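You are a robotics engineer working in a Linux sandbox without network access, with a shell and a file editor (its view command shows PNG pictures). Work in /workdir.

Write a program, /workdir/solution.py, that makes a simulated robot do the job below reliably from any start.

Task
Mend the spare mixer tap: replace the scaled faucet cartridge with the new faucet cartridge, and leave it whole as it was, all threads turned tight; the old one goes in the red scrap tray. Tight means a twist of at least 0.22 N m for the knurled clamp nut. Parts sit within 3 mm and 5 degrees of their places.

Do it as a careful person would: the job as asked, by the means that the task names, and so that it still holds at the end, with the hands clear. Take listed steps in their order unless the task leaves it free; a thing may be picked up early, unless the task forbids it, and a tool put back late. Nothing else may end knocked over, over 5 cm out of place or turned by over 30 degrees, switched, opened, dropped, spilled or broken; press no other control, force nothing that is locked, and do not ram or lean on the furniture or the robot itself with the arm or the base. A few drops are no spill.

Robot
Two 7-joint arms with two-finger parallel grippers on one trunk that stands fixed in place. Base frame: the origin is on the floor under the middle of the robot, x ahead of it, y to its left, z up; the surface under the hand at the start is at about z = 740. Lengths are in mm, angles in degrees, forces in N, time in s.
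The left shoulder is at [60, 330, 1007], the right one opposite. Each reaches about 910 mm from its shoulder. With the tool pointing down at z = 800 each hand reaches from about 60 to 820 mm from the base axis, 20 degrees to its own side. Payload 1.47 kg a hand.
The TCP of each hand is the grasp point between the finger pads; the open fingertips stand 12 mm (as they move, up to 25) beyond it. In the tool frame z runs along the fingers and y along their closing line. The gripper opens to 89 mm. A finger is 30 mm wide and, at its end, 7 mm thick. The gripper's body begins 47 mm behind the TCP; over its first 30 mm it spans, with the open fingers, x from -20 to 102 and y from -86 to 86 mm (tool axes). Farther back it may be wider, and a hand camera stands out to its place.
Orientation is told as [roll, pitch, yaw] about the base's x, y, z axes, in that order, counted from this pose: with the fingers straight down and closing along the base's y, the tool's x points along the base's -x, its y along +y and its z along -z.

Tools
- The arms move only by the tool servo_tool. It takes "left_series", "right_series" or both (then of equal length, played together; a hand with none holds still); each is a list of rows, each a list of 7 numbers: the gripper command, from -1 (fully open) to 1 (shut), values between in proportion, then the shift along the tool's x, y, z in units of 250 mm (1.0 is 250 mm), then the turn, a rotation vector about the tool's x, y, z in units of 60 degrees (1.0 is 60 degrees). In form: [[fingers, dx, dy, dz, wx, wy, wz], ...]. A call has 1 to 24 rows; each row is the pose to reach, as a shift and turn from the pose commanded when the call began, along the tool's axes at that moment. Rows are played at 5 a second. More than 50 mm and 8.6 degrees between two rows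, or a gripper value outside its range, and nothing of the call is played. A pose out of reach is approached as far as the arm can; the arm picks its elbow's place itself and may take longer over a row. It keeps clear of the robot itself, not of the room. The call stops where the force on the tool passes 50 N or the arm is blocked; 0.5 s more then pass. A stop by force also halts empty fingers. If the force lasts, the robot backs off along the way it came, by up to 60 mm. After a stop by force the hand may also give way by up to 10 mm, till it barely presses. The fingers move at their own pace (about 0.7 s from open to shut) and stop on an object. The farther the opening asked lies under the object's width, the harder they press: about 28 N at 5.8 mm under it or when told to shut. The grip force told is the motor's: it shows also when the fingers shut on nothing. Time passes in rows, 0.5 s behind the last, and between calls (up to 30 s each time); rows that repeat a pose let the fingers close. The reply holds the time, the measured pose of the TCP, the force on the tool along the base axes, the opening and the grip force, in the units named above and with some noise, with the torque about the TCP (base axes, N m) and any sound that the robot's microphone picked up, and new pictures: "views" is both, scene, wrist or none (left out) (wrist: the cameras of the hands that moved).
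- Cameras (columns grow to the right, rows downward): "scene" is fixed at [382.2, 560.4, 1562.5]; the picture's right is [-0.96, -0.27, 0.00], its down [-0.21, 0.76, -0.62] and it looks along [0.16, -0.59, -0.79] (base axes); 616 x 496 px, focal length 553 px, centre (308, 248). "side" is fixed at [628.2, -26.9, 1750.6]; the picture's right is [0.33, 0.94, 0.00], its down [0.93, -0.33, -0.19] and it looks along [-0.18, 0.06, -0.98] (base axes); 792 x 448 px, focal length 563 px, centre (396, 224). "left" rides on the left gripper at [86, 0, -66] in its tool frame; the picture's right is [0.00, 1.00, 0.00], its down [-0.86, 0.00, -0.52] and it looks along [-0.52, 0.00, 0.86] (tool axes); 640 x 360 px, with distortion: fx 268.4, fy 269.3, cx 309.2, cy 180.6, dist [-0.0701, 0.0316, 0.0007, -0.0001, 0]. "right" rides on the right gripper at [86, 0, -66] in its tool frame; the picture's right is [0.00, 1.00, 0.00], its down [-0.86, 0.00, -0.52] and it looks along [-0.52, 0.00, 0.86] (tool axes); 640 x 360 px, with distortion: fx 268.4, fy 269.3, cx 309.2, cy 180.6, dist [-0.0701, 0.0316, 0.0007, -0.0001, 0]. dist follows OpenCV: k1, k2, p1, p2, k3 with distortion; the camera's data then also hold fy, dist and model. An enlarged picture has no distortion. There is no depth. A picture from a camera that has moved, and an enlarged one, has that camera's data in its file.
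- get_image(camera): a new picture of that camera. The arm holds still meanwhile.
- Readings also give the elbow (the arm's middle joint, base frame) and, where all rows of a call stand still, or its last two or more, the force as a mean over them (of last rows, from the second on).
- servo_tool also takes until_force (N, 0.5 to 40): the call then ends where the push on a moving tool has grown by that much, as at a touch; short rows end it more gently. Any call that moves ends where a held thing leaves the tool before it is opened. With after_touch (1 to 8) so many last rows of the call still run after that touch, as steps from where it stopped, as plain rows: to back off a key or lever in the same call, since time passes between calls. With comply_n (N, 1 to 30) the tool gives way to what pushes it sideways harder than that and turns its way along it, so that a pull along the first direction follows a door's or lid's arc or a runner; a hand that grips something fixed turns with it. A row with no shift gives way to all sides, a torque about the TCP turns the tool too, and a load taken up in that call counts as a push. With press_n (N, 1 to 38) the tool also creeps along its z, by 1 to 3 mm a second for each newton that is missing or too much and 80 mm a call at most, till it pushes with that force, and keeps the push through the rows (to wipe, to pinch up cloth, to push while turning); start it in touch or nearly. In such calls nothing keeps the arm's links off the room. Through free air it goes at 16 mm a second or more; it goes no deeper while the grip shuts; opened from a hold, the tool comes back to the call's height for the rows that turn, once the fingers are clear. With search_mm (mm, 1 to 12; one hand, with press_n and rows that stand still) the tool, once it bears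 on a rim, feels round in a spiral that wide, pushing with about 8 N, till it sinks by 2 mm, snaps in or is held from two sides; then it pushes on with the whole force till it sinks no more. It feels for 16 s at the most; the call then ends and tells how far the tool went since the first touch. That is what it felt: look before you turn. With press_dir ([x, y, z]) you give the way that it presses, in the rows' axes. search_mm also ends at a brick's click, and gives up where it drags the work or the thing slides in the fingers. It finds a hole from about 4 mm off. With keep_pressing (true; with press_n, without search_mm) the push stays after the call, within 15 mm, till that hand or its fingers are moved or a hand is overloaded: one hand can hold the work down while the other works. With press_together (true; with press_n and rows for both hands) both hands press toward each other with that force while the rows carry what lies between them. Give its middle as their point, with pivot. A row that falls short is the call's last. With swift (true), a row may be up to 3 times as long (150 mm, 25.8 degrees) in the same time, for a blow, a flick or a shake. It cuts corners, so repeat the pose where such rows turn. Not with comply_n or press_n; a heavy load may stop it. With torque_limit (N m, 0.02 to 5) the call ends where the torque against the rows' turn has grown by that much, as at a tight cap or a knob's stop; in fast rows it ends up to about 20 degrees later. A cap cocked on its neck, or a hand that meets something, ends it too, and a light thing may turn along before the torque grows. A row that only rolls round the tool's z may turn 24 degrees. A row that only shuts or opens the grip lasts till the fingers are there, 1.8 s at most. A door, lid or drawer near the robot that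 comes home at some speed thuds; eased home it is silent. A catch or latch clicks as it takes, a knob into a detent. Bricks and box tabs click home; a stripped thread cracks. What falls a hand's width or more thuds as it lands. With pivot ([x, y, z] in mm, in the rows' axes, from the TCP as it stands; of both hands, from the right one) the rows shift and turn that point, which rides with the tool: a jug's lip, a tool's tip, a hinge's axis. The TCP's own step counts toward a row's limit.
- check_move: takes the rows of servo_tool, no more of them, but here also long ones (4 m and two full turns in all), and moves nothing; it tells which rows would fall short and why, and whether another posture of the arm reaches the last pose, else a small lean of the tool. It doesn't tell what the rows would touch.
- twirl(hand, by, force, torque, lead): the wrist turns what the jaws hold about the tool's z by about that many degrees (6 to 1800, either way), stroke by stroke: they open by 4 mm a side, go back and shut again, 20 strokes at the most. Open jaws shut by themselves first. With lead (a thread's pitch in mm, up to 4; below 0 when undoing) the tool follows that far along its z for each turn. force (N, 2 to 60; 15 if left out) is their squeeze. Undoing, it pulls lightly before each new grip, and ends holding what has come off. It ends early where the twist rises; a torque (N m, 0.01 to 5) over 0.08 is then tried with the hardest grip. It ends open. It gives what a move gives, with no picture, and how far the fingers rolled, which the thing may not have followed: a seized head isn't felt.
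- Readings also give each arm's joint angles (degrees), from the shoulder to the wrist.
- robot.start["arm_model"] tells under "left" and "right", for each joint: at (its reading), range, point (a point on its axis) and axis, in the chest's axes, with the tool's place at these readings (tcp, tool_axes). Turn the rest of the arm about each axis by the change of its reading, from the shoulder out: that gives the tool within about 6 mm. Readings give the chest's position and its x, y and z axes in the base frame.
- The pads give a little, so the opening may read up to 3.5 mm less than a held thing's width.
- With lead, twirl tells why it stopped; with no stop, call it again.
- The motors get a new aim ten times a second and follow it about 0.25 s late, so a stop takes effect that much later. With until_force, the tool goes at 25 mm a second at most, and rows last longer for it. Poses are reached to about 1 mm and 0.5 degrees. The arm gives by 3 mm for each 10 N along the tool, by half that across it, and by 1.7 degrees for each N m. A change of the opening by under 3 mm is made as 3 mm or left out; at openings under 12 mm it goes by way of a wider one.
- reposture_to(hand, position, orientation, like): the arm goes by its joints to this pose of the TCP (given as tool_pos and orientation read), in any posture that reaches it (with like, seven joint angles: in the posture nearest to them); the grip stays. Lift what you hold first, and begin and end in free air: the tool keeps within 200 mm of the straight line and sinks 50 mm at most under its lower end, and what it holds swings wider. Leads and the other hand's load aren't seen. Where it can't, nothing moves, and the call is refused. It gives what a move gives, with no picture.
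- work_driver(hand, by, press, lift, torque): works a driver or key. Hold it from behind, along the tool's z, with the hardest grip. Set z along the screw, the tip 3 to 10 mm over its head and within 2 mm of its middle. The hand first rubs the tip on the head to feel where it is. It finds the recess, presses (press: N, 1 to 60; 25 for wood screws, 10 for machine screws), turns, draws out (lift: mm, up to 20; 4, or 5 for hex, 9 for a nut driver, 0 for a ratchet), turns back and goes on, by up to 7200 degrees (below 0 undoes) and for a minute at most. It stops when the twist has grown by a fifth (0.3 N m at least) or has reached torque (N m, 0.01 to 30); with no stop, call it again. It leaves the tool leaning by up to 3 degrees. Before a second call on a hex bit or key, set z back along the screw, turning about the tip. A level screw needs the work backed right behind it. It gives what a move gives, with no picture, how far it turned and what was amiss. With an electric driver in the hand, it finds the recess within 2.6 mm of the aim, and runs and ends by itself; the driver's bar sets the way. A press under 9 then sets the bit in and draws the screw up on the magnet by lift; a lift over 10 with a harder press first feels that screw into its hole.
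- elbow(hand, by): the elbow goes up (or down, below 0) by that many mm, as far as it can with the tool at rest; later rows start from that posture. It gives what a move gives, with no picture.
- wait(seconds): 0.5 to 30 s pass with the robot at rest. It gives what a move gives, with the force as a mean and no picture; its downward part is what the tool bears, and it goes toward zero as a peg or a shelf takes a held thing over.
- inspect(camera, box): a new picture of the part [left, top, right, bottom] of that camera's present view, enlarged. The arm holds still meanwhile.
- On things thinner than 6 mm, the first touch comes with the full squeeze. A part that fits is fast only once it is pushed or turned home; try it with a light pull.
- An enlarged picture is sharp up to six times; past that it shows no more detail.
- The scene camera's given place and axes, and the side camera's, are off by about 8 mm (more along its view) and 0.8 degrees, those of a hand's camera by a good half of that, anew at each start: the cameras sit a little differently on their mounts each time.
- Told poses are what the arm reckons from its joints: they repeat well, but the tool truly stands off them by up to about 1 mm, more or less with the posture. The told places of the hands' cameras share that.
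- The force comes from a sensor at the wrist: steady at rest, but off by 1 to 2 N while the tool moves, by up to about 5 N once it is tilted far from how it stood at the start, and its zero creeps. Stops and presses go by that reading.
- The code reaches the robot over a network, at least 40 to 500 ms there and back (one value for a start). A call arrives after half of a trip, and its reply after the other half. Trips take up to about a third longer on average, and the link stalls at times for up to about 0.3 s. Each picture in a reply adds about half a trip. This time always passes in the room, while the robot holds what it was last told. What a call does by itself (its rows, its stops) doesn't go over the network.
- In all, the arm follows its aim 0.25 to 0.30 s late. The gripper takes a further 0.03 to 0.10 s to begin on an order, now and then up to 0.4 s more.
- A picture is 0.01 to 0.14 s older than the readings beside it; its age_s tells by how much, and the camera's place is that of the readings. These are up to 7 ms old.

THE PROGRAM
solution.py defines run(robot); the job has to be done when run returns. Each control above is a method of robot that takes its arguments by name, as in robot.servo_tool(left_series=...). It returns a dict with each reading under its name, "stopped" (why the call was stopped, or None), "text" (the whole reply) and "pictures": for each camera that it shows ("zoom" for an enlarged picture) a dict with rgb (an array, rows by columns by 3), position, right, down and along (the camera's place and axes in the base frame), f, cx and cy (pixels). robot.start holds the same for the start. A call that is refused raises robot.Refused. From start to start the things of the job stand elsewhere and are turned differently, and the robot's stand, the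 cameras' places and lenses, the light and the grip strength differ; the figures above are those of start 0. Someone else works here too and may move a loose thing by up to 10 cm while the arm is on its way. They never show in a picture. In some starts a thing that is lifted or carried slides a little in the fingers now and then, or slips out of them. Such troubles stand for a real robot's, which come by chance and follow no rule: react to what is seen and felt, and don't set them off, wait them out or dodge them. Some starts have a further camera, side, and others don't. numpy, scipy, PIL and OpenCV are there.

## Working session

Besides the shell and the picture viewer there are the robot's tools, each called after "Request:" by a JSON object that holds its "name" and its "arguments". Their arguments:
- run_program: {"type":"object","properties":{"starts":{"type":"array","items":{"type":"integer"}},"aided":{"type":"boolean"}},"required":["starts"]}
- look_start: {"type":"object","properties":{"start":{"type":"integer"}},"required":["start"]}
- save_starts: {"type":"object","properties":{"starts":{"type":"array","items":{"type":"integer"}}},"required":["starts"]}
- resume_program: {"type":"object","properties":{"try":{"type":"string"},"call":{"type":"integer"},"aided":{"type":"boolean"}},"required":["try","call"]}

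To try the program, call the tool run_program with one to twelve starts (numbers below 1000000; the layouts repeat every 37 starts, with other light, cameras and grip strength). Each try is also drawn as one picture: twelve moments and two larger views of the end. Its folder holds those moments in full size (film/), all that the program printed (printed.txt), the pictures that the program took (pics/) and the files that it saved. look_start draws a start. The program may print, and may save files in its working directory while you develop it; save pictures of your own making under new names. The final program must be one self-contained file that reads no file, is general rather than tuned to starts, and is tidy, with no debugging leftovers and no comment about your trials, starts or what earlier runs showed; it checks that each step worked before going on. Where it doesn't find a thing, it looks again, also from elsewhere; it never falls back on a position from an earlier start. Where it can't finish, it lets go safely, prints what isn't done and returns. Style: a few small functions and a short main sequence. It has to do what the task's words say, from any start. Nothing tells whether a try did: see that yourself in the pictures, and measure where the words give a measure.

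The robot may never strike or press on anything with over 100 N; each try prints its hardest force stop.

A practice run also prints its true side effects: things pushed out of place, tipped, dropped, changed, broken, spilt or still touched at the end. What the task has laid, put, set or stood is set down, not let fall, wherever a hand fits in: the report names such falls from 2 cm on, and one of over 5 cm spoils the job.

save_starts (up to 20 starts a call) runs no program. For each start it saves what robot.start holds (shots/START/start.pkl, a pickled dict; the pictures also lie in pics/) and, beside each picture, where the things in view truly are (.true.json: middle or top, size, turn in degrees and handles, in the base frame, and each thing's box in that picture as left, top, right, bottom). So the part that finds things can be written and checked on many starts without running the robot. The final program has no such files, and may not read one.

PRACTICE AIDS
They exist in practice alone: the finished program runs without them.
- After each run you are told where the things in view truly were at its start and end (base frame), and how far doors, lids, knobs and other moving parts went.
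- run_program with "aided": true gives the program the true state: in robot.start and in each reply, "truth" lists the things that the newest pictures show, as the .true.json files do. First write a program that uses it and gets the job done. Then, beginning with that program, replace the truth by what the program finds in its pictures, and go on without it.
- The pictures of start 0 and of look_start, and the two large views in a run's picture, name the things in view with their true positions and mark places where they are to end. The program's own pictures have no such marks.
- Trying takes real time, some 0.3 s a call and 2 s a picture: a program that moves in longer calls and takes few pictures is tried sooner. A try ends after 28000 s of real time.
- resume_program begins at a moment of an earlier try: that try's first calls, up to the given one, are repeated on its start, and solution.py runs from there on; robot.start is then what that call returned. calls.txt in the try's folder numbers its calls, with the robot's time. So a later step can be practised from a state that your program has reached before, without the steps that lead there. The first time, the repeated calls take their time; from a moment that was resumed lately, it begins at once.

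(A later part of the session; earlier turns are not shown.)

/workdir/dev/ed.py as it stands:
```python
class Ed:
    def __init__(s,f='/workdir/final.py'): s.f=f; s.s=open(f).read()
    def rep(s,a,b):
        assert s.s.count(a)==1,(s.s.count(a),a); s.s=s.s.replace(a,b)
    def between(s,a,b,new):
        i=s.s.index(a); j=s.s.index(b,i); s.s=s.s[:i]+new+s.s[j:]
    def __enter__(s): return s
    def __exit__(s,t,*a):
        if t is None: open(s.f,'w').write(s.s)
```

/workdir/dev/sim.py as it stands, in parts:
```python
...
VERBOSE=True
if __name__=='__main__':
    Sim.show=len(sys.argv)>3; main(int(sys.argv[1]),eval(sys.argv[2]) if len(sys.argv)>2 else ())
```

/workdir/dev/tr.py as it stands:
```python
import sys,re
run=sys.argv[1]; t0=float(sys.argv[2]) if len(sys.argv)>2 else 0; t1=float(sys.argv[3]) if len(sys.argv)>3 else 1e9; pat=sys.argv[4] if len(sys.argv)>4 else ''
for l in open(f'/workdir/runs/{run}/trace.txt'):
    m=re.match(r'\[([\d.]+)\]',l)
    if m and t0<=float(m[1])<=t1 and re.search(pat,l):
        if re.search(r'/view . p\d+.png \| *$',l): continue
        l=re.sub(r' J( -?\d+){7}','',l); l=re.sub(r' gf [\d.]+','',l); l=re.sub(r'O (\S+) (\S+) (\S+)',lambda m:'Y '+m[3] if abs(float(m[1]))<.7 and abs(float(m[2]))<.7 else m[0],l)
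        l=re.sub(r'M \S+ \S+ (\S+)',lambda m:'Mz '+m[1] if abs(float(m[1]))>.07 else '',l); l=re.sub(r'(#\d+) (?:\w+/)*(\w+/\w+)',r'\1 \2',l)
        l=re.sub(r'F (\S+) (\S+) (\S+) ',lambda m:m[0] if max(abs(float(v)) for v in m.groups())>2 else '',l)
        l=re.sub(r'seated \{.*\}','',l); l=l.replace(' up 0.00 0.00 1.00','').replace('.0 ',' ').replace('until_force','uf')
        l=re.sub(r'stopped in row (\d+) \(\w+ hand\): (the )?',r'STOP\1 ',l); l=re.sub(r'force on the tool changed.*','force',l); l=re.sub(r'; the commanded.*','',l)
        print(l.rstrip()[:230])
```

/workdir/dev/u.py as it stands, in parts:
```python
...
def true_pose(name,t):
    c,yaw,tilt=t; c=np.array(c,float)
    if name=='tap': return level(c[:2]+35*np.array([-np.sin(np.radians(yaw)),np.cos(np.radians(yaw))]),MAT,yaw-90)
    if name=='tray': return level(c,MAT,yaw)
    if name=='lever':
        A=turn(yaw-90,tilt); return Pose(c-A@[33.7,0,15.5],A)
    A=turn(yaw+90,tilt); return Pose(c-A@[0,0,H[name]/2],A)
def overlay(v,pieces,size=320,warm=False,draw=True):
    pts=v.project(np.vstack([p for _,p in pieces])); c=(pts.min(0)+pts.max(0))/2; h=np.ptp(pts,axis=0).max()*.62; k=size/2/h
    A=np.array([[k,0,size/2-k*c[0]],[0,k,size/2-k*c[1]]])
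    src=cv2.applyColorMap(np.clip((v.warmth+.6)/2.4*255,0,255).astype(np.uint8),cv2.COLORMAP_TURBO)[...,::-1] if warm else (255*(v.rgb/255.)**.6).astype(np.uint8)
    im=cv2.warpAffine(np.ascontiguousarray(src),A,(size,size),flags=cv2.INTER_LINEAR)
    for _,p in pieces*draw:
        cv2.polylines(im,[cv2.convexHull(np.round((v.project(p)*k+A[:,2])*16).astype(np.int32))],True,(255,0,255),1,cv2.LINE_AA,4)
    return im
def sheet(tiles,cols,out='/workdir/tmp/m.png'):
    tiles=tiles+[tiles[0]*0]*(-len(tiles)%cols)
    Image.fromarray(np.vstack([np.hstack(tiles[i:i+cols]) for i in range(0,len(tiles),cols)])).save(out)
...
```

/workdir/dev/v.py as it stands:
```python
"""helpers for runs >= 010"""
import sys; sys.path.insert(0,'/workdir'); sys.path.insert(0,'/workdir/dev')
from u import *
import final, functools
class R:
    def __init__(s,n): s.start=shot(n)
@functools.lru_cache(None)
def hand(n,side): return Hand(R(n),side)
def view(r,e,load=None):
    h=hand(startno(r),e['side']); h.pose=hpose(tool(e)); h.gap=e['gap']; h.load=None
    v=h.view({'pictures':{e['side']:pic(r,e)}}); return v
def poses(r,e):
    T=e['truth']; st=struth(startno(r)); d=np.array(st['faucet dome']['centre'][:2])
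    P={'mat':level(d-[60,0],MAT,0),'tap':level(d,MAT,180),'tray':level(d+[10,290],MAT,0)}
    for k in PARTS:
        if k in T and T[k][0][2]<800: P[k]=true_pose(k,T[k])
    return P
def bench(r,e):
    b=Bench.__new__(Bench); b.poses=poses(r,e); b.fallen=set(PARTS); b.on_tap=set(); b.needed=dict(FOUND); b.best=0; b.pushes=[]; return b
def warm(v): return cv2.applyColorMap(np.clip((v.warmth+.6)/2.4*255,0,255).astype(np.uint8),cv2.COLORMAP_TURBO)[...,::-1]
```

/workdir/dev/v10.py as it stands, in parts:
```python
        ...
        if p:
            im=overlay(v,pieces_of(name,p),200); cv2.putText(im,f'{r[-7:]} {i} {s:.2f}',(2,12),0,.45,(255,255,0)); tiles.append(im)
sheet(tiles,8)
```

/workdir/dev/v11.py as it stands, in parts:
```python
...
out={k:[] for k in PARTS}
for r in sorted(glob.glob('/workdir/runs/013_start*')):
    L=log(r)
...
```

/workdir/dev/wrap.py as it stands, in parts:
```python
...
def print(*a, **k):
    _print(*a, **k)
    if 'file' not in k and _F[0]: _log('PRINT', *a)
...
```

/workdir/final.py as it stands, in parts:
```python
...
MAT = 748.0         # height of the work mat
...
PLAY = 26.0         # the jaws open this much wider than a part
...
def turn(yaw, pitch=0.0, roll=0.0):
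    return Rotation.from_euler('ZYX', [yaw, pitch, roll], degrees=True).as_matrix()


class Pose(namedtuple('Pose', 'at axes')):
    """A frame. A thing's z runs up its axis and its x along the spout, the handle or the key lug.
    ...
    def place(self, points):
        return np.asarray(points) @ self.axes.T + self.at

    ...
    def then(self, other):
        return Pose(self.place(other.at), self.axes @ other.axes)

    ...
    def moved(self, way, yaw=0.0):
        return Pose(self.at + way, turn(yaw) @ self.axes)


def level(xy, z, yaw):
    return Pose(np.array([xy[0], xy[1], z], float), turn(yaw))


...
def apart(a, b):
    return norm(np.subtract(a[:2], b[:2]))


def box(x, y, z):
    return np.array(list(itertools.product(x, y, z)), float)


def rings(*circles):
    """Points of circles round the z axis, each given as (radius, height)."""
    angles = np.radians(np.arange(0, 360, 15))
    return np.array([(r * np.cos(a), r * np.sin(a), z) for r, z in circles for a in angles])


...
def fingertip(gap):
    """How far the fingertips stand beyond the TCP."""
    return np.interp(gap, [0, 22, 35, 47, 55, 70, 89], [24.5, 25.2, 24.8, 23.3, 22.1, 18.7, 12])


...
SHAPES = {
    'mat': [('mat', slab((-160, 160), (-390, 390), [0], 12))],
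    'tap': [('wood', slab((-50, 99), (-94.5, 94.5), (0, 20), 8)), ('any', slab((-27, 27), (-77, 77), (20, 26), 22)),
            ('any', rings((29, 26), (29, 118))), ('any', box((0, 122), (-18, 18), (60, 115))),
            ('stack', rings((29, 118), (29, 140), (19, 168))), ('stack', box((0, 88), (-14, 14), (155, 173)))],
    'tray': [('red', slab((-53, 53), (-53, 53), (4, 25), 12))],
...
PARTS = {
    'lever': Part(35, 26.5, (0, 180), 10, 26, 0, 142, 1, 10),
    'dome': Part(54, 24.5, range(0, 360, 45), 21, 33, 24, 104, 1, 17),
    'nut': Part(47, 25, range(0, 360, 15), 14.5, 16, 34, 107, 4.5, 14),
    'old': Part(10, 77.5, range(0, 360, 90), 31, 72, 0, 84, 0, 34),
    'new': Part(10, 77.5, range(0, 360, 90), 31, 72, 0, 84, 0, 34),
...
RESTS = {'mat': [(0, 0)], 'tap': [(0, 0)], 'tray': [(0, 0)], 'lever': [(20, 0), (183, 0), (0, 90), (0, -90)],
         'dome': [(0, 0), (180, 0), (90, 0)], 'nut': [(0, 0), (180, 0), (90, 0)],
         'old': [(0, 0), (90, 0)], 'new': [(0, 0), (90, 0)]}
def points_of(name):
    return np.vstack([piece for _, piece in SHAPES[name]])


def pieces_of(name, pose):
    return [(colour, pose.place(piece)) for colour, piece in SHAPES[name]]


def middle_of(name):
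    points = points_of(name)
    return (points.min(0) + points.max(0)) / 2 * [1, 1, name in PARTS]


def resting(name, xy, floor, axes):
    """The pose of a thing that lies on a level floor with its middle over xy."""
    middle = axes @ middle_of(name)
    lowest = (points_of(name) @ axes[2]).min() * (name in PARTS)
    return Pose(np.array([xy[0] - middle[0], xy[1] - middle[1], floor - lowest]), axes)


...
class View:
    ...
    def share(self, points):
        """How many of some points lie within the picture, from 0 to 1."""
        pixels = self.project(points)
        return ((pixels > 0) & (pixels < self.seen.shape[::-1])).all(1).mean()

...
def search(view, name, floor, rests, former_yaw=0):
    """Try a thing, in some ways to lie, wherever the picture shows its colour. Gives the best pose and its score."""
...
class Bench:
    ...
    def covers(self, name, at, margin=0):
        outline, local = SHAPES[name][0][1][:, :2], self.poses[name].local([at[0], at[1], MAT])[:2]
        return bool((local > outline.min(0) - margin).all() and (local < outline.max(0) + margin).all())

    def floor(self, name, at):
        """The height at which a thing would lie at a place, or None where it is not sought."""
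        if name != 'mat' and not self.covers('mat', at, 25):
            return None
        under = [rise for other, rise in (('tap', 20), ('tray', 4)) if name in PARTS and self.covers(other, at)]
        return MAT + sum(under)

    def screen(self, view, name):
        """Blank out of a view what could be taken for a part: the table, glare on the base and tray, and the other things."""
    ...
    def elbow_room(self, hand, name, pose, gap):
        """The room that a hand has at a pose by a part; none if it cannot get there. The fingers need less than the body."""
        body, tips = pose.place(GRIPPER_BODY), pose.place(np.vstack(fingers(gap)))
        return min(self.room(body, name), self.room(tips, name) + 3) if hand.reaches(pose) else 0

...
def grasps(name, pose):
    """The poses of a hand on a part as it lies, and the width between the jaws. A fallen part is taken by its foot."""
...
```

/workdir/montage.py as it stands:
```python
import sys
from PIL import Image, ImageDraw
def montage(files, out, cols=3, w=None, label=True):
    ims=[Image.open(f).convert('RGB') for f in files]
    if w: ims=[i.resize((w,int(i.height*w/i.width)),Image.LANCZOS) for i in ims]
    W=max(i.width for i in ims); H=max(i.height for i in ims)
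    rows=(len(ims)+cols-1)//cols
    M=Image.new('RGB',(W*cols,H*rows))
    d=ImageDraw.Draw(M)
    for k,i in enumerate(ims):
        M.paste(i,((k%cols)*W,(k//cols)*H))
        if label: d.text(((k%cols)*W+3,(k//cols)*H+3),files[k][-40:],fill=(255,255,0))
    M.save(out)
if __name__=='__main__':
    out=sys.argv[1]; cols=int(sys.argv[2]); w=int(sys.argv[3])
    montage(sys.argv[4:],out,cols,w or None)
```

```bash
cd /workdir && python montage.py tmp/m.png 2 640 runs/015_start3/p071.png runs/015_start7/p104.png runs/015_start2/p094.png runs/015_start5/p091.png; python dev/tr.py 015_start2 400 740 'spot nut|push_clear|PRINT|verify|turned| nut:' | cut -c1-210 | head -70
```

```text
[410.5]   > spot nut True p34 616.6 -385.8 748 yaw -125.6 s0.67
[414.6]   > verify nut p35 616.9 -384.3 748 yaw -125.6
[418.4]   > verify nut p36 616.1 -383.3 748 yaw -125.6
[422.0] #222 shut/jaws r 1  P 616.3 -382.8 773.3 Y -35.5  gap 48.8 |  nut:617 -383 756 y3 t0
[423.2] #223 open_for/jaws r 1  P 616.4 -382.9 773.4 Y -35.5  gap 73.3 |  nut:618 -383 756 y3 t0
[426.9] #225 shut/jaws r 1  P 616.7 -383.2 773.8 Y -125.5  gap 48.3 |  nut:617 -383 756 y3 t0
[429.3] #226 rise/move r 8  P 616.7 -383.6 969.2 Y -125.6  gap 48.3 |  nut:617 -383 952 y3 t1
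[430.8] #227 travel/stroke r 4  P 616.7 -383.3 969.2 Y -35.5  gap 48.3 |  nut:617 -383 952 y93 t1
[433.2] #228 travel/move r 8  P 608.9 -173.8 970 Y -13.9  gap 48.3 |  nut:609 -174 952 y115 t1
[434.4] #229 travel/jaws r 1  P 608.9 -173.9 970.2 Y -13.9  gap 59.2 |  nut:600 -178 789 y116 t0
[435.6] PRINT DROPPED nut on across .8
[435.6] PRINT fit nut: staged
[435.6]   > spot nut False p37
[437.9]   > spot nut False p38
[440.7]   > spot nut False p39
[445.6]   > spot nut False p40
[450.1]   > spot nut False p41
[454.5]   > spot nut False p42
[458.9]   > spot nut False p43
[465.8]   > spot nut False p44
[469.0]   > spot nut False p45
[474.8]   > spot nut False p46
[477.6]   > spot nut False p47
[477.6] PRINT fit nut: cannot see the nut
[493.0] PRINT fit nut: it is not on the tap
[494.6]   > spot nut True p49 593.1 -195.7 791.2 yaw 82 up -1.00 0.00 0.00 s0.33
[497.1]   > spot nut True p50 587.6 -198.1 791.2 yaw 50 up -1.00 0.00 0.00 s0.25
[503.9] #267 push_clear/jaws r 1  P 592.8 -196.5 969.7 Y -15.8  gap 0 |
[506.9] #268 travel/stroke r 11  P 592.5 -196.4 969.7 Y 88.5  gap 0 |
[508.0] #269 travel/move r 2  P 615.3 -177.2 968.9 Y 90.2  gap 0 |
[509.8] #270 travel/move r 5  P 616.5 -178.5 853.3 O -0.1 -19.7 89.9  gap 0 |
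[512.6] #271 push_clear/feel r 12 uf=5 P 615.5 -177.4 825.2 O -0.1 -19.7 90  gap 0 |  nut:601 -178 789 y116 t0 STOP10 force
[517.0] #272 push_clear/feel r 18 uf=8 P 566 -227.4 825.1 O -0.1 -19.7 89.9  gap 0 |  nut:600 -179 789 y115 t0
[518.4] #273 push_clear/feel r 3 uf=8 P 571.7 -221.2 824.6 O -0.1 -19.7 90  gap 0 |
[518.4]   > push_clear nut True
[518.4] PRINT fit nut: it had to be pushed clear
[527.4]   > spot nut True p52 596.9 -187.5 791.2 yaw -107.8 up -1.00 0.00 0.00 s0.27
[536.3] #280 travel/stroke r 11  P 587.9 -198.8 969.7 Y 89.7  gap 0 |
[537.7] #281 travel/move r 3  P 638.2 -182.6 970.1 Y 90.2  gap 0 |
[539.5] #282 travel/move r 5  P 638.3 -183.2 843.2 Y 89.8  gap 0 |
[542.6] #283 push_clear/feel r 12 uf=5 P 639.3 -183 805.6 Y 89.8  gap 0 |  STOP12 force
[547.0] #284 push_clear/feel r 18 uf=8 P 571.5 -201.2 805.2 Y 89.7  gap 0 |  nut:541 -187 778 y112 t0
[548.2] #285 push_clear/feel r 2 uf=8 P 579.5 -198.6 805.6 Y 89.8  gap 0 |
[548.2]   > push_clear nut True
[548.2] PRINT fit nut: it had to be pushed clear
[557.2]   > spot nut False p54 596.9 -187.5 791.2 yaw -107.8 up -1.00 0.00 0.00 s-0.04
[559.3]   > spot nut False p55 596.9 -187.5 791.2 yaw -107.8 up -1.00 0.00 0.00 s-0.27
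[562.2]   > spot nut True p56 540.8 -188 768 yaw -103.7 s0.59
[566.7]   > spot nut True p57 536.7 -206.8 791.2 yaw 84 up -1.00 0.00 0.00 s0.57
[575.5]   > verify nut p58 536.2 -212.1 791.2 yaw 77 up -1.00 0.00 0.00
[575.5]   > turned_over nut False 536.2 -212.1 791.2 yaw 77 up -1.00 0.00 0.00
[580.5] PRINT fit nut: it is not where it was
[590.6]   > spot nut False p61 536.2 -212.1 791.2 yaw 77 up -1.00 0.00 0.00 s0.29
[593.0]   > spot nut True p62 531.4 -208.2 791.2 yaw 86 up -1.00 0.00 0.00 s0.52
[595.5]   > spot nut True p63 536.3 -209.2 791.2 yaw 86 up -1.00 0.00 0.00 s0.44
[601.1]   > verify nut p64 537.5 -212.2 791.2 yaw 84 up -1.00 0.00 0.00
[601.1]   > turned_over nut False 537.5 -212.2 791.2 yaw 84 up -1.00 0.00 0.00
[606.0] PRINT fit nut: it is not where it was
[616.5]   > spot nut False p67 537.5 -212.2 791.2 yaw 84 up -1.00 0.00 0.00 s0.27
[618.9]   > spot nut True p68 529.4 -208.1 791.2 yaw 84 up -1.00 0.00 0.00 s0.52
[621.4]   > spot nut True p69 533.6 -208.6 791.2 yaw 84 up -1.00 0.00 0.00 s0.46
[627.3]   > verify nut p70 537.6 -211.4 791.2 yaw 84 up -1.00 0.00 0.00
[627.3]   > turned_over nut False 537.6 -211.4 791.2 yaw 84 up -1.00 0.00 0.00
[632.2] PRINT fit nut: it is not where it was
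[642.2]   > spot nut False p73 537.6 -211.4 791.2 yaw 84 up -1.00 0.00 0.00 s0.35
[644.7]   > spot nut True p74 529.1 -207.7 791.2 yaw 86 up -1.00 0.00 0.00 s0.53
[647.2]   > spot nut True p75 537.2 -207.7 791.2 yaw 94 up -1.00 0.00 0.00 s0.46
[654.1]   > verify nut p76 541.9 -211.3 791.2 yaw 98.5 up -1.00 0.00 0.00
[654.1]   > turned_over nut False 541.9 -211.3 791.2 yaw 98.5 up -1.00 0.00 0.00
[659.0] PRINT fit nut: it is not where it was
```

View /workdir/tmp/m.png

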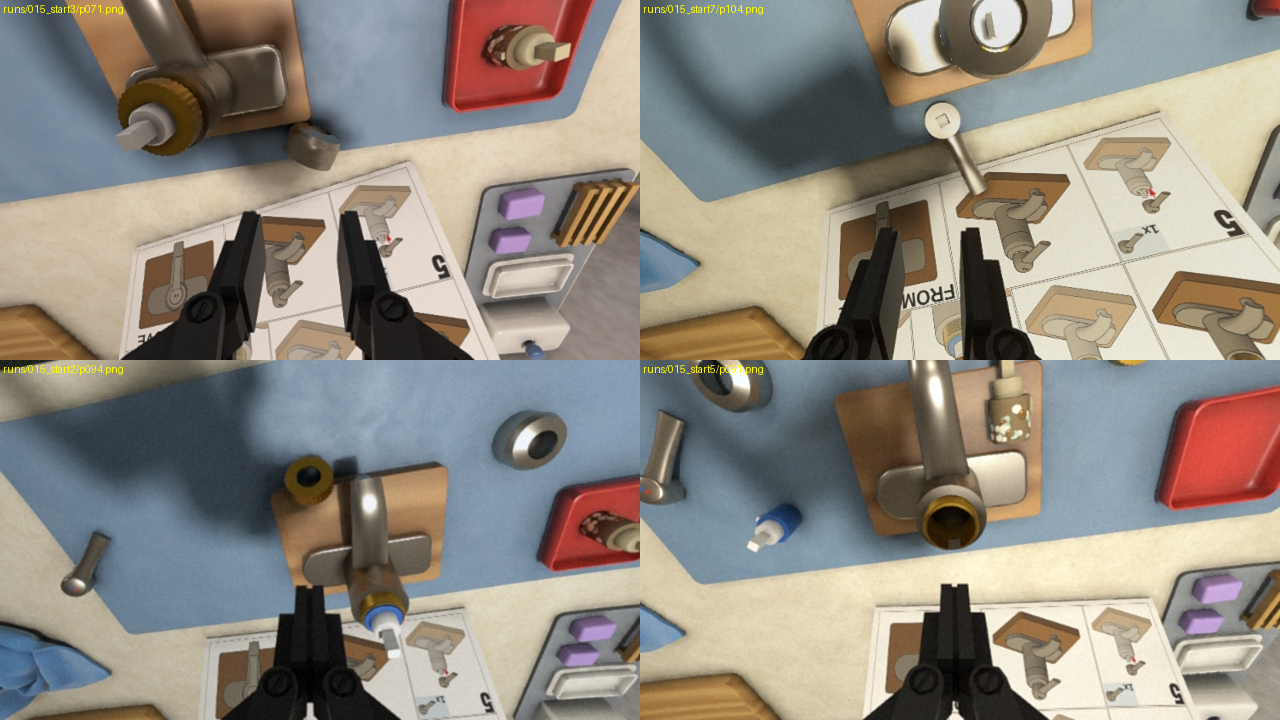

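```bash
cd /workdir && cp final.py dev/final_ctx8a.py && cat > dev/v12.py <<'E'
from v import *
import final
cases=[(3,'dome',Pose(np.array([716.7,-76.9,775]),turn(-17,90))),(7,'lever',Pose(np.array([683.3,-172,774.7]),turn(160,183))),(2,'nut',Pose(np.array([504.1,-171.1,764]),turn(0,180)))]
for n,name,pose in cases:
    r=f'/workdir/runs/015_start{n}'; L=log(r); e=L[-1]; b=bench(r,e); b.poses[name]=pose
    b.on_tap={k for k in PARTS if k not in b.poses and e['truth'][k][0][2]>800}
    h=hand(n,e['side']); print(n,name,e['side'],b.on_tap,'mat',b.poses['mat'].at,'tap',b.poses['tap'].at)
    ch,w=grasps(name,pose); print(' grasp room',[round(b.elbow_room(h,name,pose.then(g),w+PLAY),1) for g in ch])
    points, core = pose.place(points_of(name)), pose.place(SHAPES[name][0][1]).mean(0)
    for k,way in enumerate(rings((1,0))):
        in_lane = points[abs(np.cross(points - core, way)[:, 2]) < 25]
        behind, bottom = core + way * (min((in_lane - core) @ way) - 22), points[:, 2].min()
        best={}
        for yaw, lean, height in box(range(0, 360, 30), (-60,-40,0, 20,35), (6, 26, 32)):
            tips = np.array([*behind[:2], MAT + height + abs(lean) / 4])
            start = Pose(tips, turn(yaw, lean)).then(level((0, 0), fingertip(0), 0))
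            room = min(b.elbow_room(h, name, start.moved(by * way), 0) for by in (0, 35, 70))
            key=(lean,height)
            if room>max(4,best.get(key,(0,))[0]): best[key]=(round(room),int(yaw),tips[2]<points[:,2].max()-5)
        if best: print('  way',k*15,'onmat',b.covers('mat',pose.moved(55*way).at,-30),{(int(a),int(c)):v for (a,c),v in best.items()})
E
cd dev && python v12.py | cut -c1-330
```

```text
3 dome right {'nut', 'new'} mat [ 598. -170.  748.] tap [ 658. -170.  748.]
 grasp room [np.float64(-24.7), np.float64(-0.0)]
  way 0 onmat False {(-60, 26): (8, 330, np.True_), (-60, 32): (8, 330, np.True_)}
  way 15 onmat False {(-60, 26): (6, 330, np.True_), (-60, 32): (6, 330, np.True_)}
  way 180 onmat True {(-60, 26): (8, 330, np.True_), (-60, 32): (8, 330, np.True_)}
  way 300 onmat False {(-40, 26): (8, 300, np.True_), (-40, 32): (10, 300, np.True_)}
  way 315 onmat False {(-40, 26): (8, 300, np.True_), (-40, 32): (12, 300, np.True_)}
7 lever right {'nut', 'new', 'dome'} mat [ 548. -120.  748.] tap [ 608. -120.  748.]
 grasp room [np.float64(-0.4), np.float64(-28.4)]
  way 0 onmat False {(-60, 32): (6, 60, np.False_)}
  way 345 onmat False {(-60, 32): (7, 60, np.False_)}
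2 nut right {'new'} mat [ 548. -120.  748.] tap [ 608. -120.  748.]
 grasp room [np.float64(0.0), np.float64(0.0), np.float64(-0.0), np.float64(-0.0), np.float64(-0.0), np.float64(0.0), np.float64(0.0), 0, np.float64(0.0), np.float64(-0.0), np.float64(0.0), np.float64(-0.0), np.float64(0.0), np.float64(0.0), np.float64(0.0), np.float64(-0.0), np.float64(0.0), np.float64(0.0), np.float64(0.0), np
  way 0 onmat True {(-60, 26): (28, 90, np.False_), (-60, 32): (28, 90, np.False_), (-40, 32): (21, 60, np.False_), (-40, 26): (16, 60, np.False_), (20, 26): (21, 270, np.False_), (20, 32): (21, 270, np.False_), (35, 26): (23, 270, np.False_), (35, 32): (23, 270, np.False_)}
  way 15 onmat True {(-60, 26): (22, 90, np.False_), (-60, 32): (22, 90, np.False_), (-40, 32): (15, 60, np.False_), (-40, 26): (14, 60, np.False_), (35, 26): (17, 270, np.False_), (35, 32): (17, 270, np.False_), (20, 26): (15, 270, np.False_), (20, 32): (15, 270, np.False_)}
  way 30 onmat True {(-60, 26): (16, 90, np.False_), (-60, 32): (16, 90, np.False_), (-40, 26): (9, 60, np.False_), (-40, 32): (9, 60, np.False_), (20, 26): (9, 270, np.False_), (20, 32): (9, 270, np.False_), (35, 26): (11, 270, np.False_), (35, 32): (11, 270, np.False_)}
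  way 45 onmat True {(-60, 26): (11, 90, np.False_), (-60, 32): (11, 90, np.False_), (-40, 32): (6, 90, np.False_), (35, 26): (5, 270, np.False_), (35, 32): (5, 270, np.False_)}
  way 60 onmat True {(-60, 26): (7, 90, np.False_), (-60, 32): (7, 90, np.False_)}
  way 75 onmat True {(-60, 26): (4, 90, np.False_), (-60, 32): (4, 90, np.False_)}
  way 105 onmat True {(-60, 26): (4, 90, np.False_), (-60, 32): (4, 90, np.False_)}
  way 120 onmat True {(-60, 26): (7, 90, np.False_), (-60, 32): (7, 90, np.False_)}
  way 135 onmat True {(-60, 26): (11, 90, np.False_), (-60, 32): (11, 90, np.False_), (-40, 26): (6, 90, np.False_), (-40, 32): (6, 90, np.False_), (35, 26): (5, 270, np.False_), (35, 32): (5, 270, np.False_)}
  way 150 onmat True {(-60, 26): (16, 90, np.False_), (-60, 32): (16, 90, np.False_), (-40, 32): (11, 90, np.False_), (-40, 26): (11, 90, np.False_), (20, 26): (9, 270, np.False_), (20, 32): (9, 270, np.False_), (35, 26): (11, 270, np.False_), (35, 32): (11, 270, np.False_)}
  way 165 onmat True {(-60, 26): (22, 90, np.False_), (-60, 32): (22, 90, np.False_), (-40, 26): (17, 60, np.False_), (-40, 32): (17, 90, np.False_), (20, 26): (15, 270, np.False_), (20, 32): (15, 270, np.False_), (35, 26): (17, 270, np.False_), (35, 32): (17, 270, np.False_)}
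  way 180 onmat True {(-60, 26): (28, 90, np.False_), (-60, 32): (28, 90, np.False_), (-40, 26): (14, 90, np.False_), (-40, 32): (15, 90, np.False_), (35, 26): (23, 270, np.False_), (35, 32): (23, 270, np.False_), (20, 26): (21, 270, np.False_), (20, 32): (21, 270, np.False_)}
  way 195 onmat True {(-60, 26): (16, 90, np.False_), (-60, 32): (16, 90, np.False_), (-40, 26): (7, 60, np.False_), (-40, 32): (10, 60, np.False_), (35, 26): (11, 270, np.False_), (35, 32): (11, 270, np.False_), (20, 26): (9, 270, np.False_), (20, 32): (9, 270, np.False_)}
  way 210 onmat True {(-60, 26): (5, 90, np.False_), (-60, 32): (5, 90, np.False_)}
  way 315 onmat True {(-60, 26): (8, 30, np.False_), (-60, 32): (8, 30, np.False_), (-40, 26): (5, 90, np.False_), (-40, 32): (5, 90, np.False_), (35, 26): (5, 270, np.False_), (35, 32): (5, 270, np.False_)}
  way 330 onmat True {(-60, 26): (19, 30, np.False_), (-60, 32): (19, 30, np.False_), (-40, 26): (14, 90, np.False_), (-40, 32): (14, 90, np.False_), (20, 26): (10, 240, np.False_), (20, 32): (10, 240, np.False_), (35, 26): (13, 270, np.False_), (35, 32): (13, 270, np.False_)}
  way 345 onmat True {(-60, 26): (25, 90, np.False_), (-60, 32): (25, 90, np.False_), (-40, 32): (21, 90, np.False_), (-40, 26): (20, 90, np.False_), (20, 26): (18, 270, np.False_), (20, 32): (18, 270, np.False_), (35, 26): (20, 270, np.False_), (35, 32): (20, 270, np.False_)}
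```

```bash
cd /workdir/dev && cat > v13.py <<'E'
from v import *
import glob
tiles=[]
def maps(v,pieces,size=200):
    out=[overlay(v,pieces,size,draw=False),overlay(v,pieces,size,True,False)]
    w=v.warmth; v.warmth=v.redness*4-.2; out.append(overlay(v,pieces,size,True,False))
    v.warmth=(v.redness-0.45*w)*8+.6; out.append(overlay(v,pieces,size,True,False)); v.warmth=w
    return out
r='/workdir/runs/015_start5'; L=log(r)
n=0
for e in L:
    if 'old' in e['truth'] and e['truth']['old'][0][2]<800:
        v=view(r,e); p=resting('old',e['truth']['old'][0],768,turn(180,90))
        if v.share(p.place(points_of('old')))>.9:
            n+=1
            if n%6==1 and len(tiles)<16: tiles+=maps(v,[('any',p.place(points_of('old')))])
for r in sorted(glob.glob('/workdir/runs/015_start*'))[:6]:
    L=log(r)
    for e in L:
        if 'put_down' in e['tag'] and e['truth']['old'][0][2]<800:
            v=view(r,e); p=true_pose('old',e['truth']['old']); tiles+=maps(v,[('any',p.place(points_of('old')))]); break
sheet(tiles,8)
E
python v13.py
```

```text
Traceback (most recent call last):
  File "/workdir/dev/v13.py", line 20, in <module>
    if 'put_down' in e['tag'] and e['truth']['old'][0][2]<800:
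                                  ~~~~~~~~~~^^^^^^^
KeyError: 'old'
```

View /workdir/tmp/m.png

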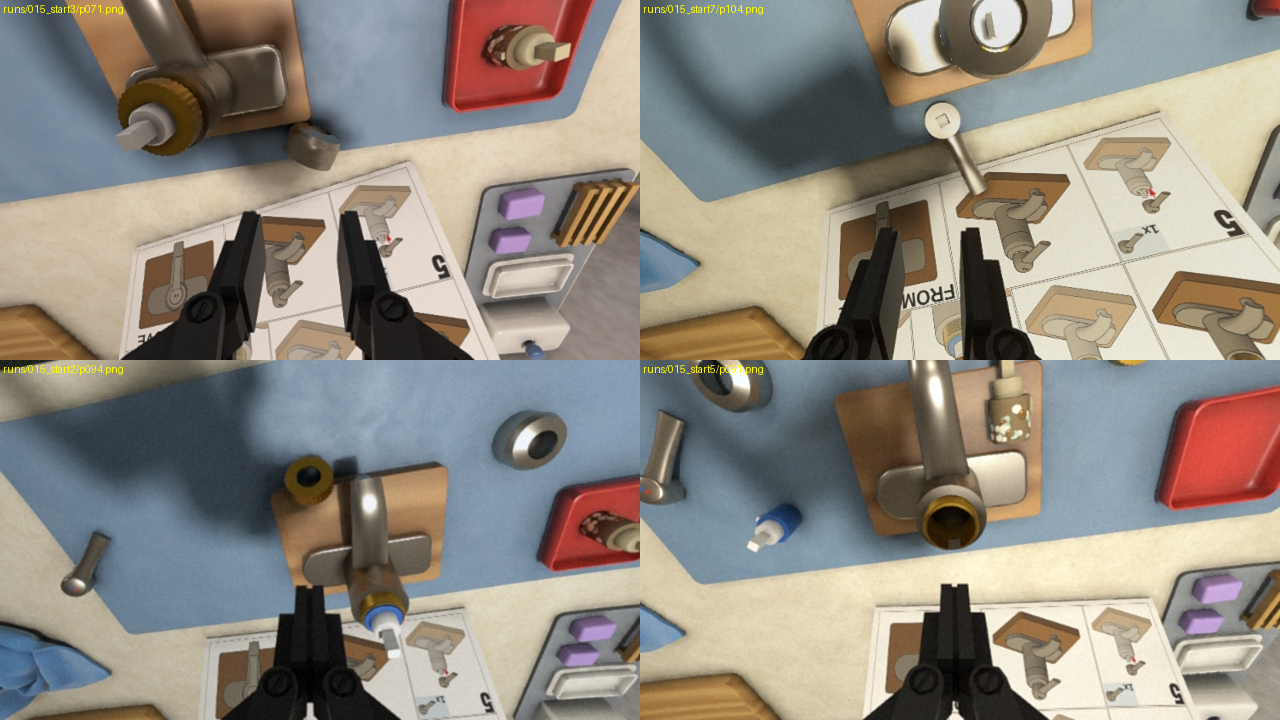

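```bash
cd /workdir/dev && sed -i "s/if 'put_down' in e\['tag'\] and e/if 'put_down' in e['tag'] and 'old' in e['truth'] and e/" v13.py && python v13.py
```

```text
(no output)
```

View /workdir/tmp/m.png

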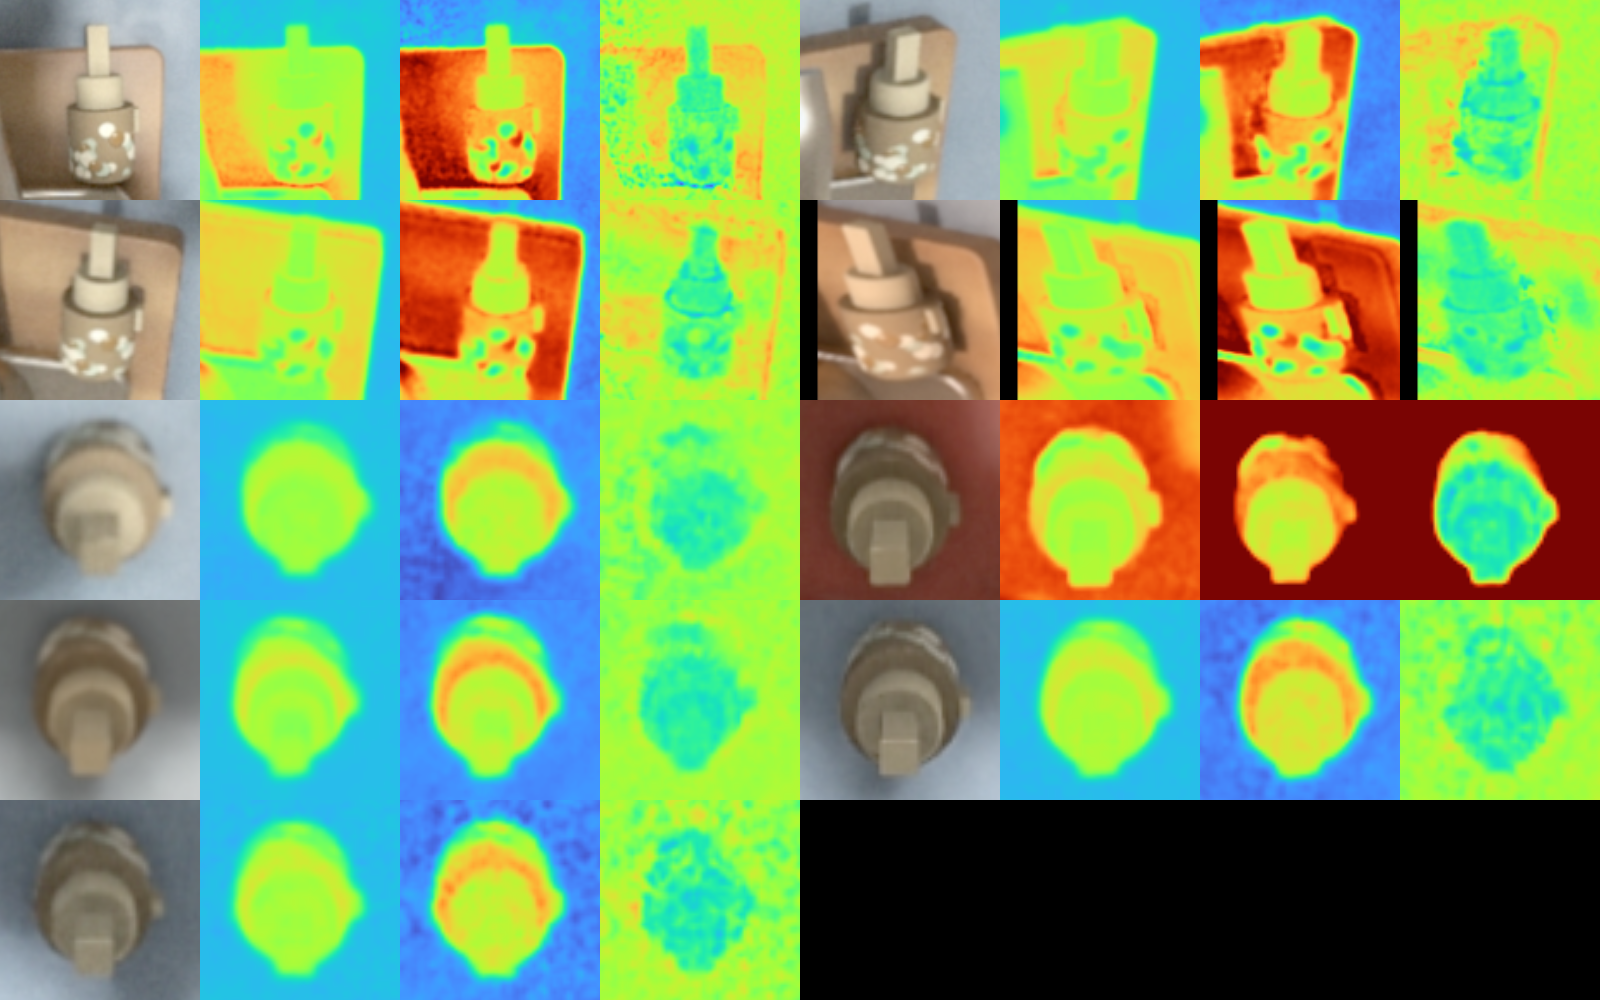

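```bash
cd /workdir/dev && python - <<'E'
from ed import Ed
with Ed() as e:
    e.rep('''        """Blank out of a view what could be taken for a part: the table, glare on the base and tray, and the other things."""
''','''        """Blank out of a view what could be taken for a part: the table, glare on the base and tray, and the other things.
        On the base, khaki has to be greener than the wood."""
''')
    e.rep('''        view.seen *= mat & ~((base | tray) & view.glaring)
''','''        view.seen *= mat & ~((base | tray) & view.glaring)
        view.maps['khaki'][base] = np.clip((0.45 * view.warmth - view.redness) / 0.02, -1, view.maps['khaki'])[base]
''')
    e.rep('''if other != name and colour not in ('mat', 'red') and (colour != 'wood' or name == 'old'):''','''if other != name and colour not in ('mat', 'red', 'wood'):''')
E
cat > v14.py <<'E'
from v import *
import glob
from multiprocessing import Pool
def job(a):
    r,i=a; e=log(r)[i]; b=bench(r,e); b.poses.pop('old',None); v=view(r,e); b.screen(v,'old')
    p,s=search(v,'old',lambda at:b.floor('old',at) if b.covers('tap',at,30) else None,RESTS['old'])
    if not p: return None
    im=overlay(v,pieces_of('old',p),160); cv2.putText(im,f'{r[-7:]} {i} {s:.2f}',(2,12),0,.45,(255,255,0))
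    return r,i,s,np.round(p.place(middle_of('old'))),im
if __name__=='__main__':
    r5='/workdir/runs/015_start5'
    jobs=[(r5,i) for i,e in enumerate(log(r5)) if 'old' in e['truth'] and e['truth']['old'][0][2]<800][:14]
    for r in sorted(glob.glob('/workdir/runs/015_start*')+glob.glob('/workdir/runs/013_start*')):
        if r==r5: continue
        L=log(r); I=[i for i,e in enumerate(L) if 'locate' in e['tag'] and 'old' in e['truth'] and 'tap' in e['truth'] and apart(e['truth']['old'][0],e['truth']['tap'][0])>200]
        jobs+=[(r,i) for i in I[::4][:6]]
    with Pool(8) as P: R=[x for x in P.map(job,jobs) if x]
    T=[x for x in R if x[0]==r5]; F=sorted([x for x in R if x[0]!=r5],key=lambda x:-x[2])
    print('true',[(x[1],round(x[2],2),x[3][:2].tolist()) for x in T]); print('false',len(F),[round(x[2],2) for x in F[:20]])
    sheet([x[4] for x in T[:16]+F[:16]],8)
E
nproc; time python v14.py
```

```text
2
true [(8, np.float64(0.69), [535.0, -58.0]), (9, np.float64(0.56), [548.0, -54.0]), (10, np.float64(0.56), [534.0, -58.0]), (11, np.float64(0.09), [627.0, -190.0]), (12, np.float64(0.46), [534.0, -59.0]), (13, np.float64(0.3), [636.0, -38.0]), (14, np.float64(0.47), [524.0, -70.0]), (15, np.float64(0.01), [640.0, -208.0]), (16, np.float64(0.26), [627.0, -182.0]), (19, np.float64(0.66), [534.0, -58.0]), (20, np.float64(0.73), [534.0, -58.0]), (21, np.float64(0.08), [629.0, -190.0])]
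false 105 [np.float64(0.5), np.float64(0.5), np.float64(0.41), np.float64(0.4), np.float64(0.39), np.float64(0.38), np.float64(0.38), np.float64(0.37), np.float64(0.37), np.float64(0.37), np.float64(0.36), np.float64(0.36), np.float64(0.36), np.float64(0.36), np.float64(0.34), np.float64(0.34), np.float64(0.32), np.float64(0.31), np.float64(0.3), np.float64(0.3)]
real	0m51.896s
user	1m40.703s
sys	0m1.179s
```

View /workdir/tmp/m.png

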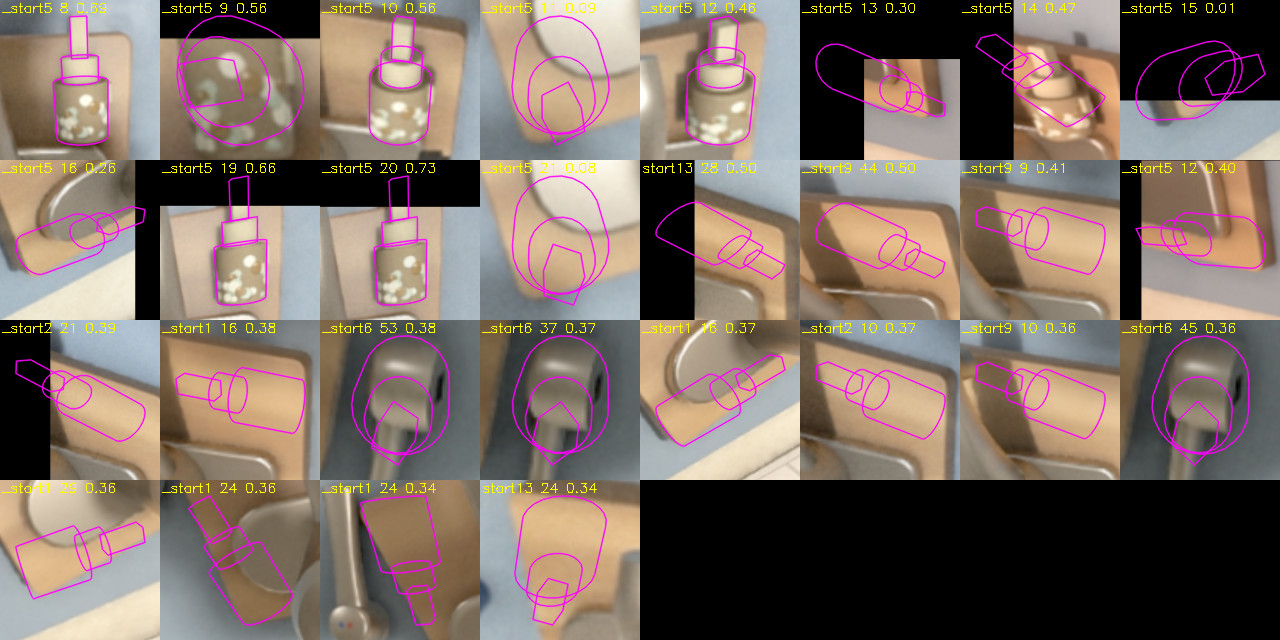

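```bash
cd /workdir/dev && for k in 0.43 0.42; do sed -i -E "s/np.clip\(\(0\.4[0-9] \* view.warmth/np.clip(($k * view.warmth/" ../final.py; echo $k; python v14.py | sed 's/np.float64//g'; done
```

```text
0.43
true [(8, (0.51), [535.0, -58.0]), (9, (0.37), [554.0, -53.0]), (10, (0.45), [534.0, -58.0]), (12, (0.38), [535.0, -60.0]), (13, (0.1), [635.0, -51.0]), (14, (0.36), [534.0, -61.0]), (16, (0.03), [609.0, -191.0]), (19, (0.47), [534.0, -58.0]), (20, (0.55), [534.0, -58.0])]
false 66 [(0.38), (0.37), (0.36), (0.27), (0.27), (0.2), (0.2), (0.2), (0.19), (0.19), (0.17), (0.17), (0.17), (0.14), (0.13), (0.12), (0.11), (0.11), (0.11), (0.1)]
0.42
true [(8, (0.37), [535.0, -58.0]), (9, (0.2), [558.0, -55.0]), (10, (0.34), [535.0, -58.0]), (12, (0.29), [536.0, -60.0]), (13, (0.0), [634.0, -57.0]), (14, (0.27), [534.0, -61.0]), (16, (0.03), [686.0, -179.0]), (19, (0.31), [534.0, -58.0]), (20, (0.4), [534.0, -58.0])]
false 41 [(0.38), (0.37), (0.36), (0.27), (0.27), (0.2), (0.2), (0.2), (0.19), (0.19), (0.17), (0.17), (0.16), (0.14), (0.13), (0.12), (0.12), (0.11), (0.1), (0.09)]
```

```bash
cd /workdir && sed -i -E "s/np.clip\(\(0\.4[0-9] \* view.warmth/np.clip((0.43 * view.warmth/" final.py && python dev/tr.py 015_start1 480 640 | grep -v 'travel/stroke' | cut -c1-200 | head -80
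```

```text
[481.9] #259 pick_up/feel r 12 uf=5 P 534.5 -307.2 783.1 O -0.2 20 165.5  gap 61.2 |  STOP12 force
[481.9] PRINT fit lever: the fingers met something
[484.0] #260 rise/move r 7  P 535 -307.7 970 Y 165.3  gap 61.2 |
[488.1] #262 travel/move r 6  P 559.2 -168.7 969.4 Y -12.6  gap 61.2 |
[488.1]   > spot tap True p28 558.9 -172.1 748 yaw -172.8 s0.96
[490.4] #264 travel/move r 6  P 543.6 -310.1 969.8 Y -27.5  gap 61.2 |
[490.4]   > spot lever True p29 544.8 -314.9 754 yaw 164.8 up -0.34 0.00 0.94 s0.83
[496.3] #267 travel/move r 2  P 535.9 -312.4 970.5 Y 165  gap 61.2 |
[498.2] #268 travel/move r 6  P 535.9 -312.8 823.7 O 0.1 19.6 164.5  gap 61.2 |
[498.2]   > verify lever p30 543.4 -309.9 754 yaw 165.2 up -0.34 0.00 0.94
[498.2]   > turned_over lever False 543.4 -309.9 754 yaw 165.2 up -0.34 0.00 0.94
[499.8] #270 pick_up/move r 2  P 533.9 -307.9 824.1 O -0.2 20 165.4  gap 61.2 |
[503.1] #271 pick_up/feel r 12 uf=5 P 535 -307.2 783.1 O -0.3 20 165.4  gap 61.2 |  STOP12 force
[503.1] PRINT fit lever: the fingers met something
[505.2] #272 rise/move r 7  P 534.5 -306.3 970.4 Y 165.1  gap 61.2 |
[509.6] #274 travel/move r 6  P 558.3 -168.6 969.5 Y -12.2  gap 61.2 |
[509.6]   > spot tap True p31 558.7 -172.3 748 yaw -172.8 s0.96
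[512.0] #276 travel/move r 6  P 543.8 -310.8 969.6 Y -27.5  gap 61.2 |
[512.0]   > spot lever True p32 544.3 -314.9 754 yaw 164.8 up -0.34 0.00 0.94 s0.83
[520.0] #278 push_clear/jaws r 1  P 543.8 -310.5 969.5 Y -27.5  gap 0 |
[524.2] #280 travel/move r 3  P 576.6 -294.4 969.7 Y 90  gap 0 |
[526.1] #281 travel/move r 6  P 577 -292.9 823.7 Y 90  gap 0 |
[529.2] #282 push_clear/feel r 12 uf=5 P 576.8 -293.1 778.5 Y 90  gap 0 |
[533.4] #283 push_clear/feel r 18 uf=8 P 516.4 -328 779.1 Y 90  gap 0 |  lever:473 -296 757 y-154 t20
[534.5] #284 push_clear/feel r 2 uf=8 P 522.8 -323.8 778.7 Y 90  gap 0 |
[534.5]   > push_clear lever True
[534.5] PRINT fit lever: it had to be pushed clear
[536.6] #285 rise/move r 7  P 523.1 -323.9 970.1 Y 90  gap 0 |
[542.2] #286 travel/unfold r 0  P 592.6 -157.6 1049.7 Y -11.9  gap 0 |
[543.7] #287 travel/move r 4  P 558.8 -169.5 969.9 Y -12.5  gap 0 |
[543.7]   > spot tap True p33 559 -171.8 748 yaw -172.8 s0.94
[546.0] #289 travel/move r 6  P 545.2 -314.5 970.9 Y -27.8  gap 0 |
[546.0]   > spot lever True p34 487 -331.6 754 yaw 113.7 up -0.34 0.00 0.94 s0.81
[549.4] #291 travel/move r 3  P 486.5 -331.3 968.9 Y -30.6  gap 0 |
[549.4]   > spot lever True p35 486.7 -332.4 754 yaw 114 up -0.34 0.00 0.94 s0.80
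[560.8] #294 travel/move r 3  P 511.4 -303 970.2 Y 90.1  gap 0 |
[562.6] #295 travel/move r 6  P 512.8 -302.4 822.9 Y 90.1  gap 0 |
[565.7] #296 push_clear/feel r 12 uf=5 P 512.2 -302.6 778.7 Y 90.1  gap 0 |
[570.0] #297 push_clear/feel r 18 uf=8 P 462.7 -352.2 779.7 Y 90.1  gap 0 |  lever:449 -326 757 y152 t20
[571.1] #298 push_clear/feel r 2 uf=8 P 467.7 -346.2 779.1 Y 90.1  gap 0 |
[571.1]   > push_clear lever True
[571.1] PRINT fit lever: it had to be pushed clear
[573.2] #299 rise/move r 7  P 468 -346.3 969.8 Y 90  gap 0 |
[578.7] #300 travel/unfold r 0  P 593.4 -158.9 1049.9 Y -12.2  gap 0 |
[581.0] #301 travel/move r 4  P 557.9 -167.9 969.7 Y -12.2  gap 0 |
[581.0]   > spot tap True p36 559.1 -172 748 yaw -172.8 s0.95
[583.5] #303 travel/move r 7  P 487.1 -333 970.4 Y -30.2  gap 0 |
[583.5]   > spot lever True p37 429.8 -359.6 754 yaw 60 up -0.34 0.00 0.94 s0.78
[586.7] #305 travel/move r 3  P 429.9 -359.6 970.2 Y -34.7  gap 0 |
[586.7]   > spot lever True p38 429.3 -360.2 754 yaw 60 up -0.34 0.00 0.94 s0.71
[590.9] #307 open_for/jaws r 1  P 430.1 -359.5 970.3 Y -34.6  gap 61.2 |
[595.0] #309 travel/move r 2  P 433.9 -352.2 970.1 Y 60  gap 61.2 |
[597.1] #310 travel/move r 6  P 433.8 -352.3 824.2 O 0.1 20.1 60.4  gap 61.2 |
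[597.1]   > verify lever p39 431.5 -356.4 754 yaw 60.2 up -0.34 0.00 0.94
[597.1]   > turned_over lever False 431.5 -356.4 754 yaw 60.2 up -0.34 0.00 0.94
[598.5] #312 pick_up/move r 2  P 435.3 -348.5 824.2 O 0.1 20.1 59.9  gap 61.2 |
[601.6] #313 pick_up/feel r 12 uf=5 P 436.3 -348.2 778.4 O 0.2 20.1 59.9  gap 61.2 |
[601.6]   > verify lever p40 430.3 -357.4 754 yaw 60.2 up -0.34 0.00 0.94
[603.1] #315 pick_up/move r 2  P 434.9 -350.1 778.4 O 0.1 20.1 60.4  gap 61.2 |
[604.9] #316 shut/jaws r 1  P 434.5 -350 778.5 O -0.2 19.8 60.3  gap 35.3 |  lever:448 -326 757 y151 t19
[607.0] #317 rise/move r 7  P 435.3 -349.2 970.5 Y 60.7  gap 35.3 |  lever:452 -320 960 y149 t6
[612.8] #318 travel/unfold r 0  P 594 -158.2 1050 Y -12.2  gap 34.9 |  lever:626 -166 1038 y76 t4
[616.5] #320 travel/move r 4  P 559.8 -168.9 970.4 Y -169.8  gap 34.9 |  lever:527 -174 959 y-81 t4
[617.6] #321 travel/move r 2  P 562.2 -168.1 970.2 Y -169.9  gap 34.9 |  lever:529 -173 959 y-81 t4
[620.6] #322 set_on/feel r 16 uf=4 P 561.9 -169.1 931.7 Y -169.9  gap 34.9 |  lever:529 -174 920 y-81 t4 STOP12 force
[622.3] #323 set_on/press r 5 press_n=8 P 562.2 -169.1 931.5 Y -169.9 F -0.7 -0.2 6.8  gap 34.9 |  lever:530 -174 921 y-82 t4
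[627.5] #324 set_on/press r 3 press_n=8 search_mm=6 P 558.5 -169.7 919.6 O -0.8 0.4 -170.1 F -2 -0.1 2.1  gap 34.9 |  lever:526 -174 909 y-83 t4 the right tool went since the first touch: [-3.7, -0.8,
[628.6] #325 open_for/jaws r 1  P 558.5 -169.7 919.6 O -0.8 0.4 -170.1  gap 60.8 |  lever:525 -173 905 y-83 t4
[629.9] #326 rise/move r 3  P 559.2 -169.6 970.4 Y -170.1  gap 60.8 |
[632.0]   > spot tap True p41 559.2 -172 748 yaw -172.8 s0.96
[633.7] #329 feel_top/jaws r 1  P 558.9 -169.6 969.7 Y -12.4  gap 0 |
[635.4] #330 travel/move r 5  P 558.5 -168.6 969.8 Y 7.3  gap 0 |
[638.1] #331 feel_top/feel r 10 uf=4 P 558.7 -169.4 941.4 Y 7.3  gap 0 |  lever:525 -173 907 y-83 t0 STOP10 force
[638.1]   > feel_top lever 0.9  axis 558.3 -169.1 748 yaw -172.8
```

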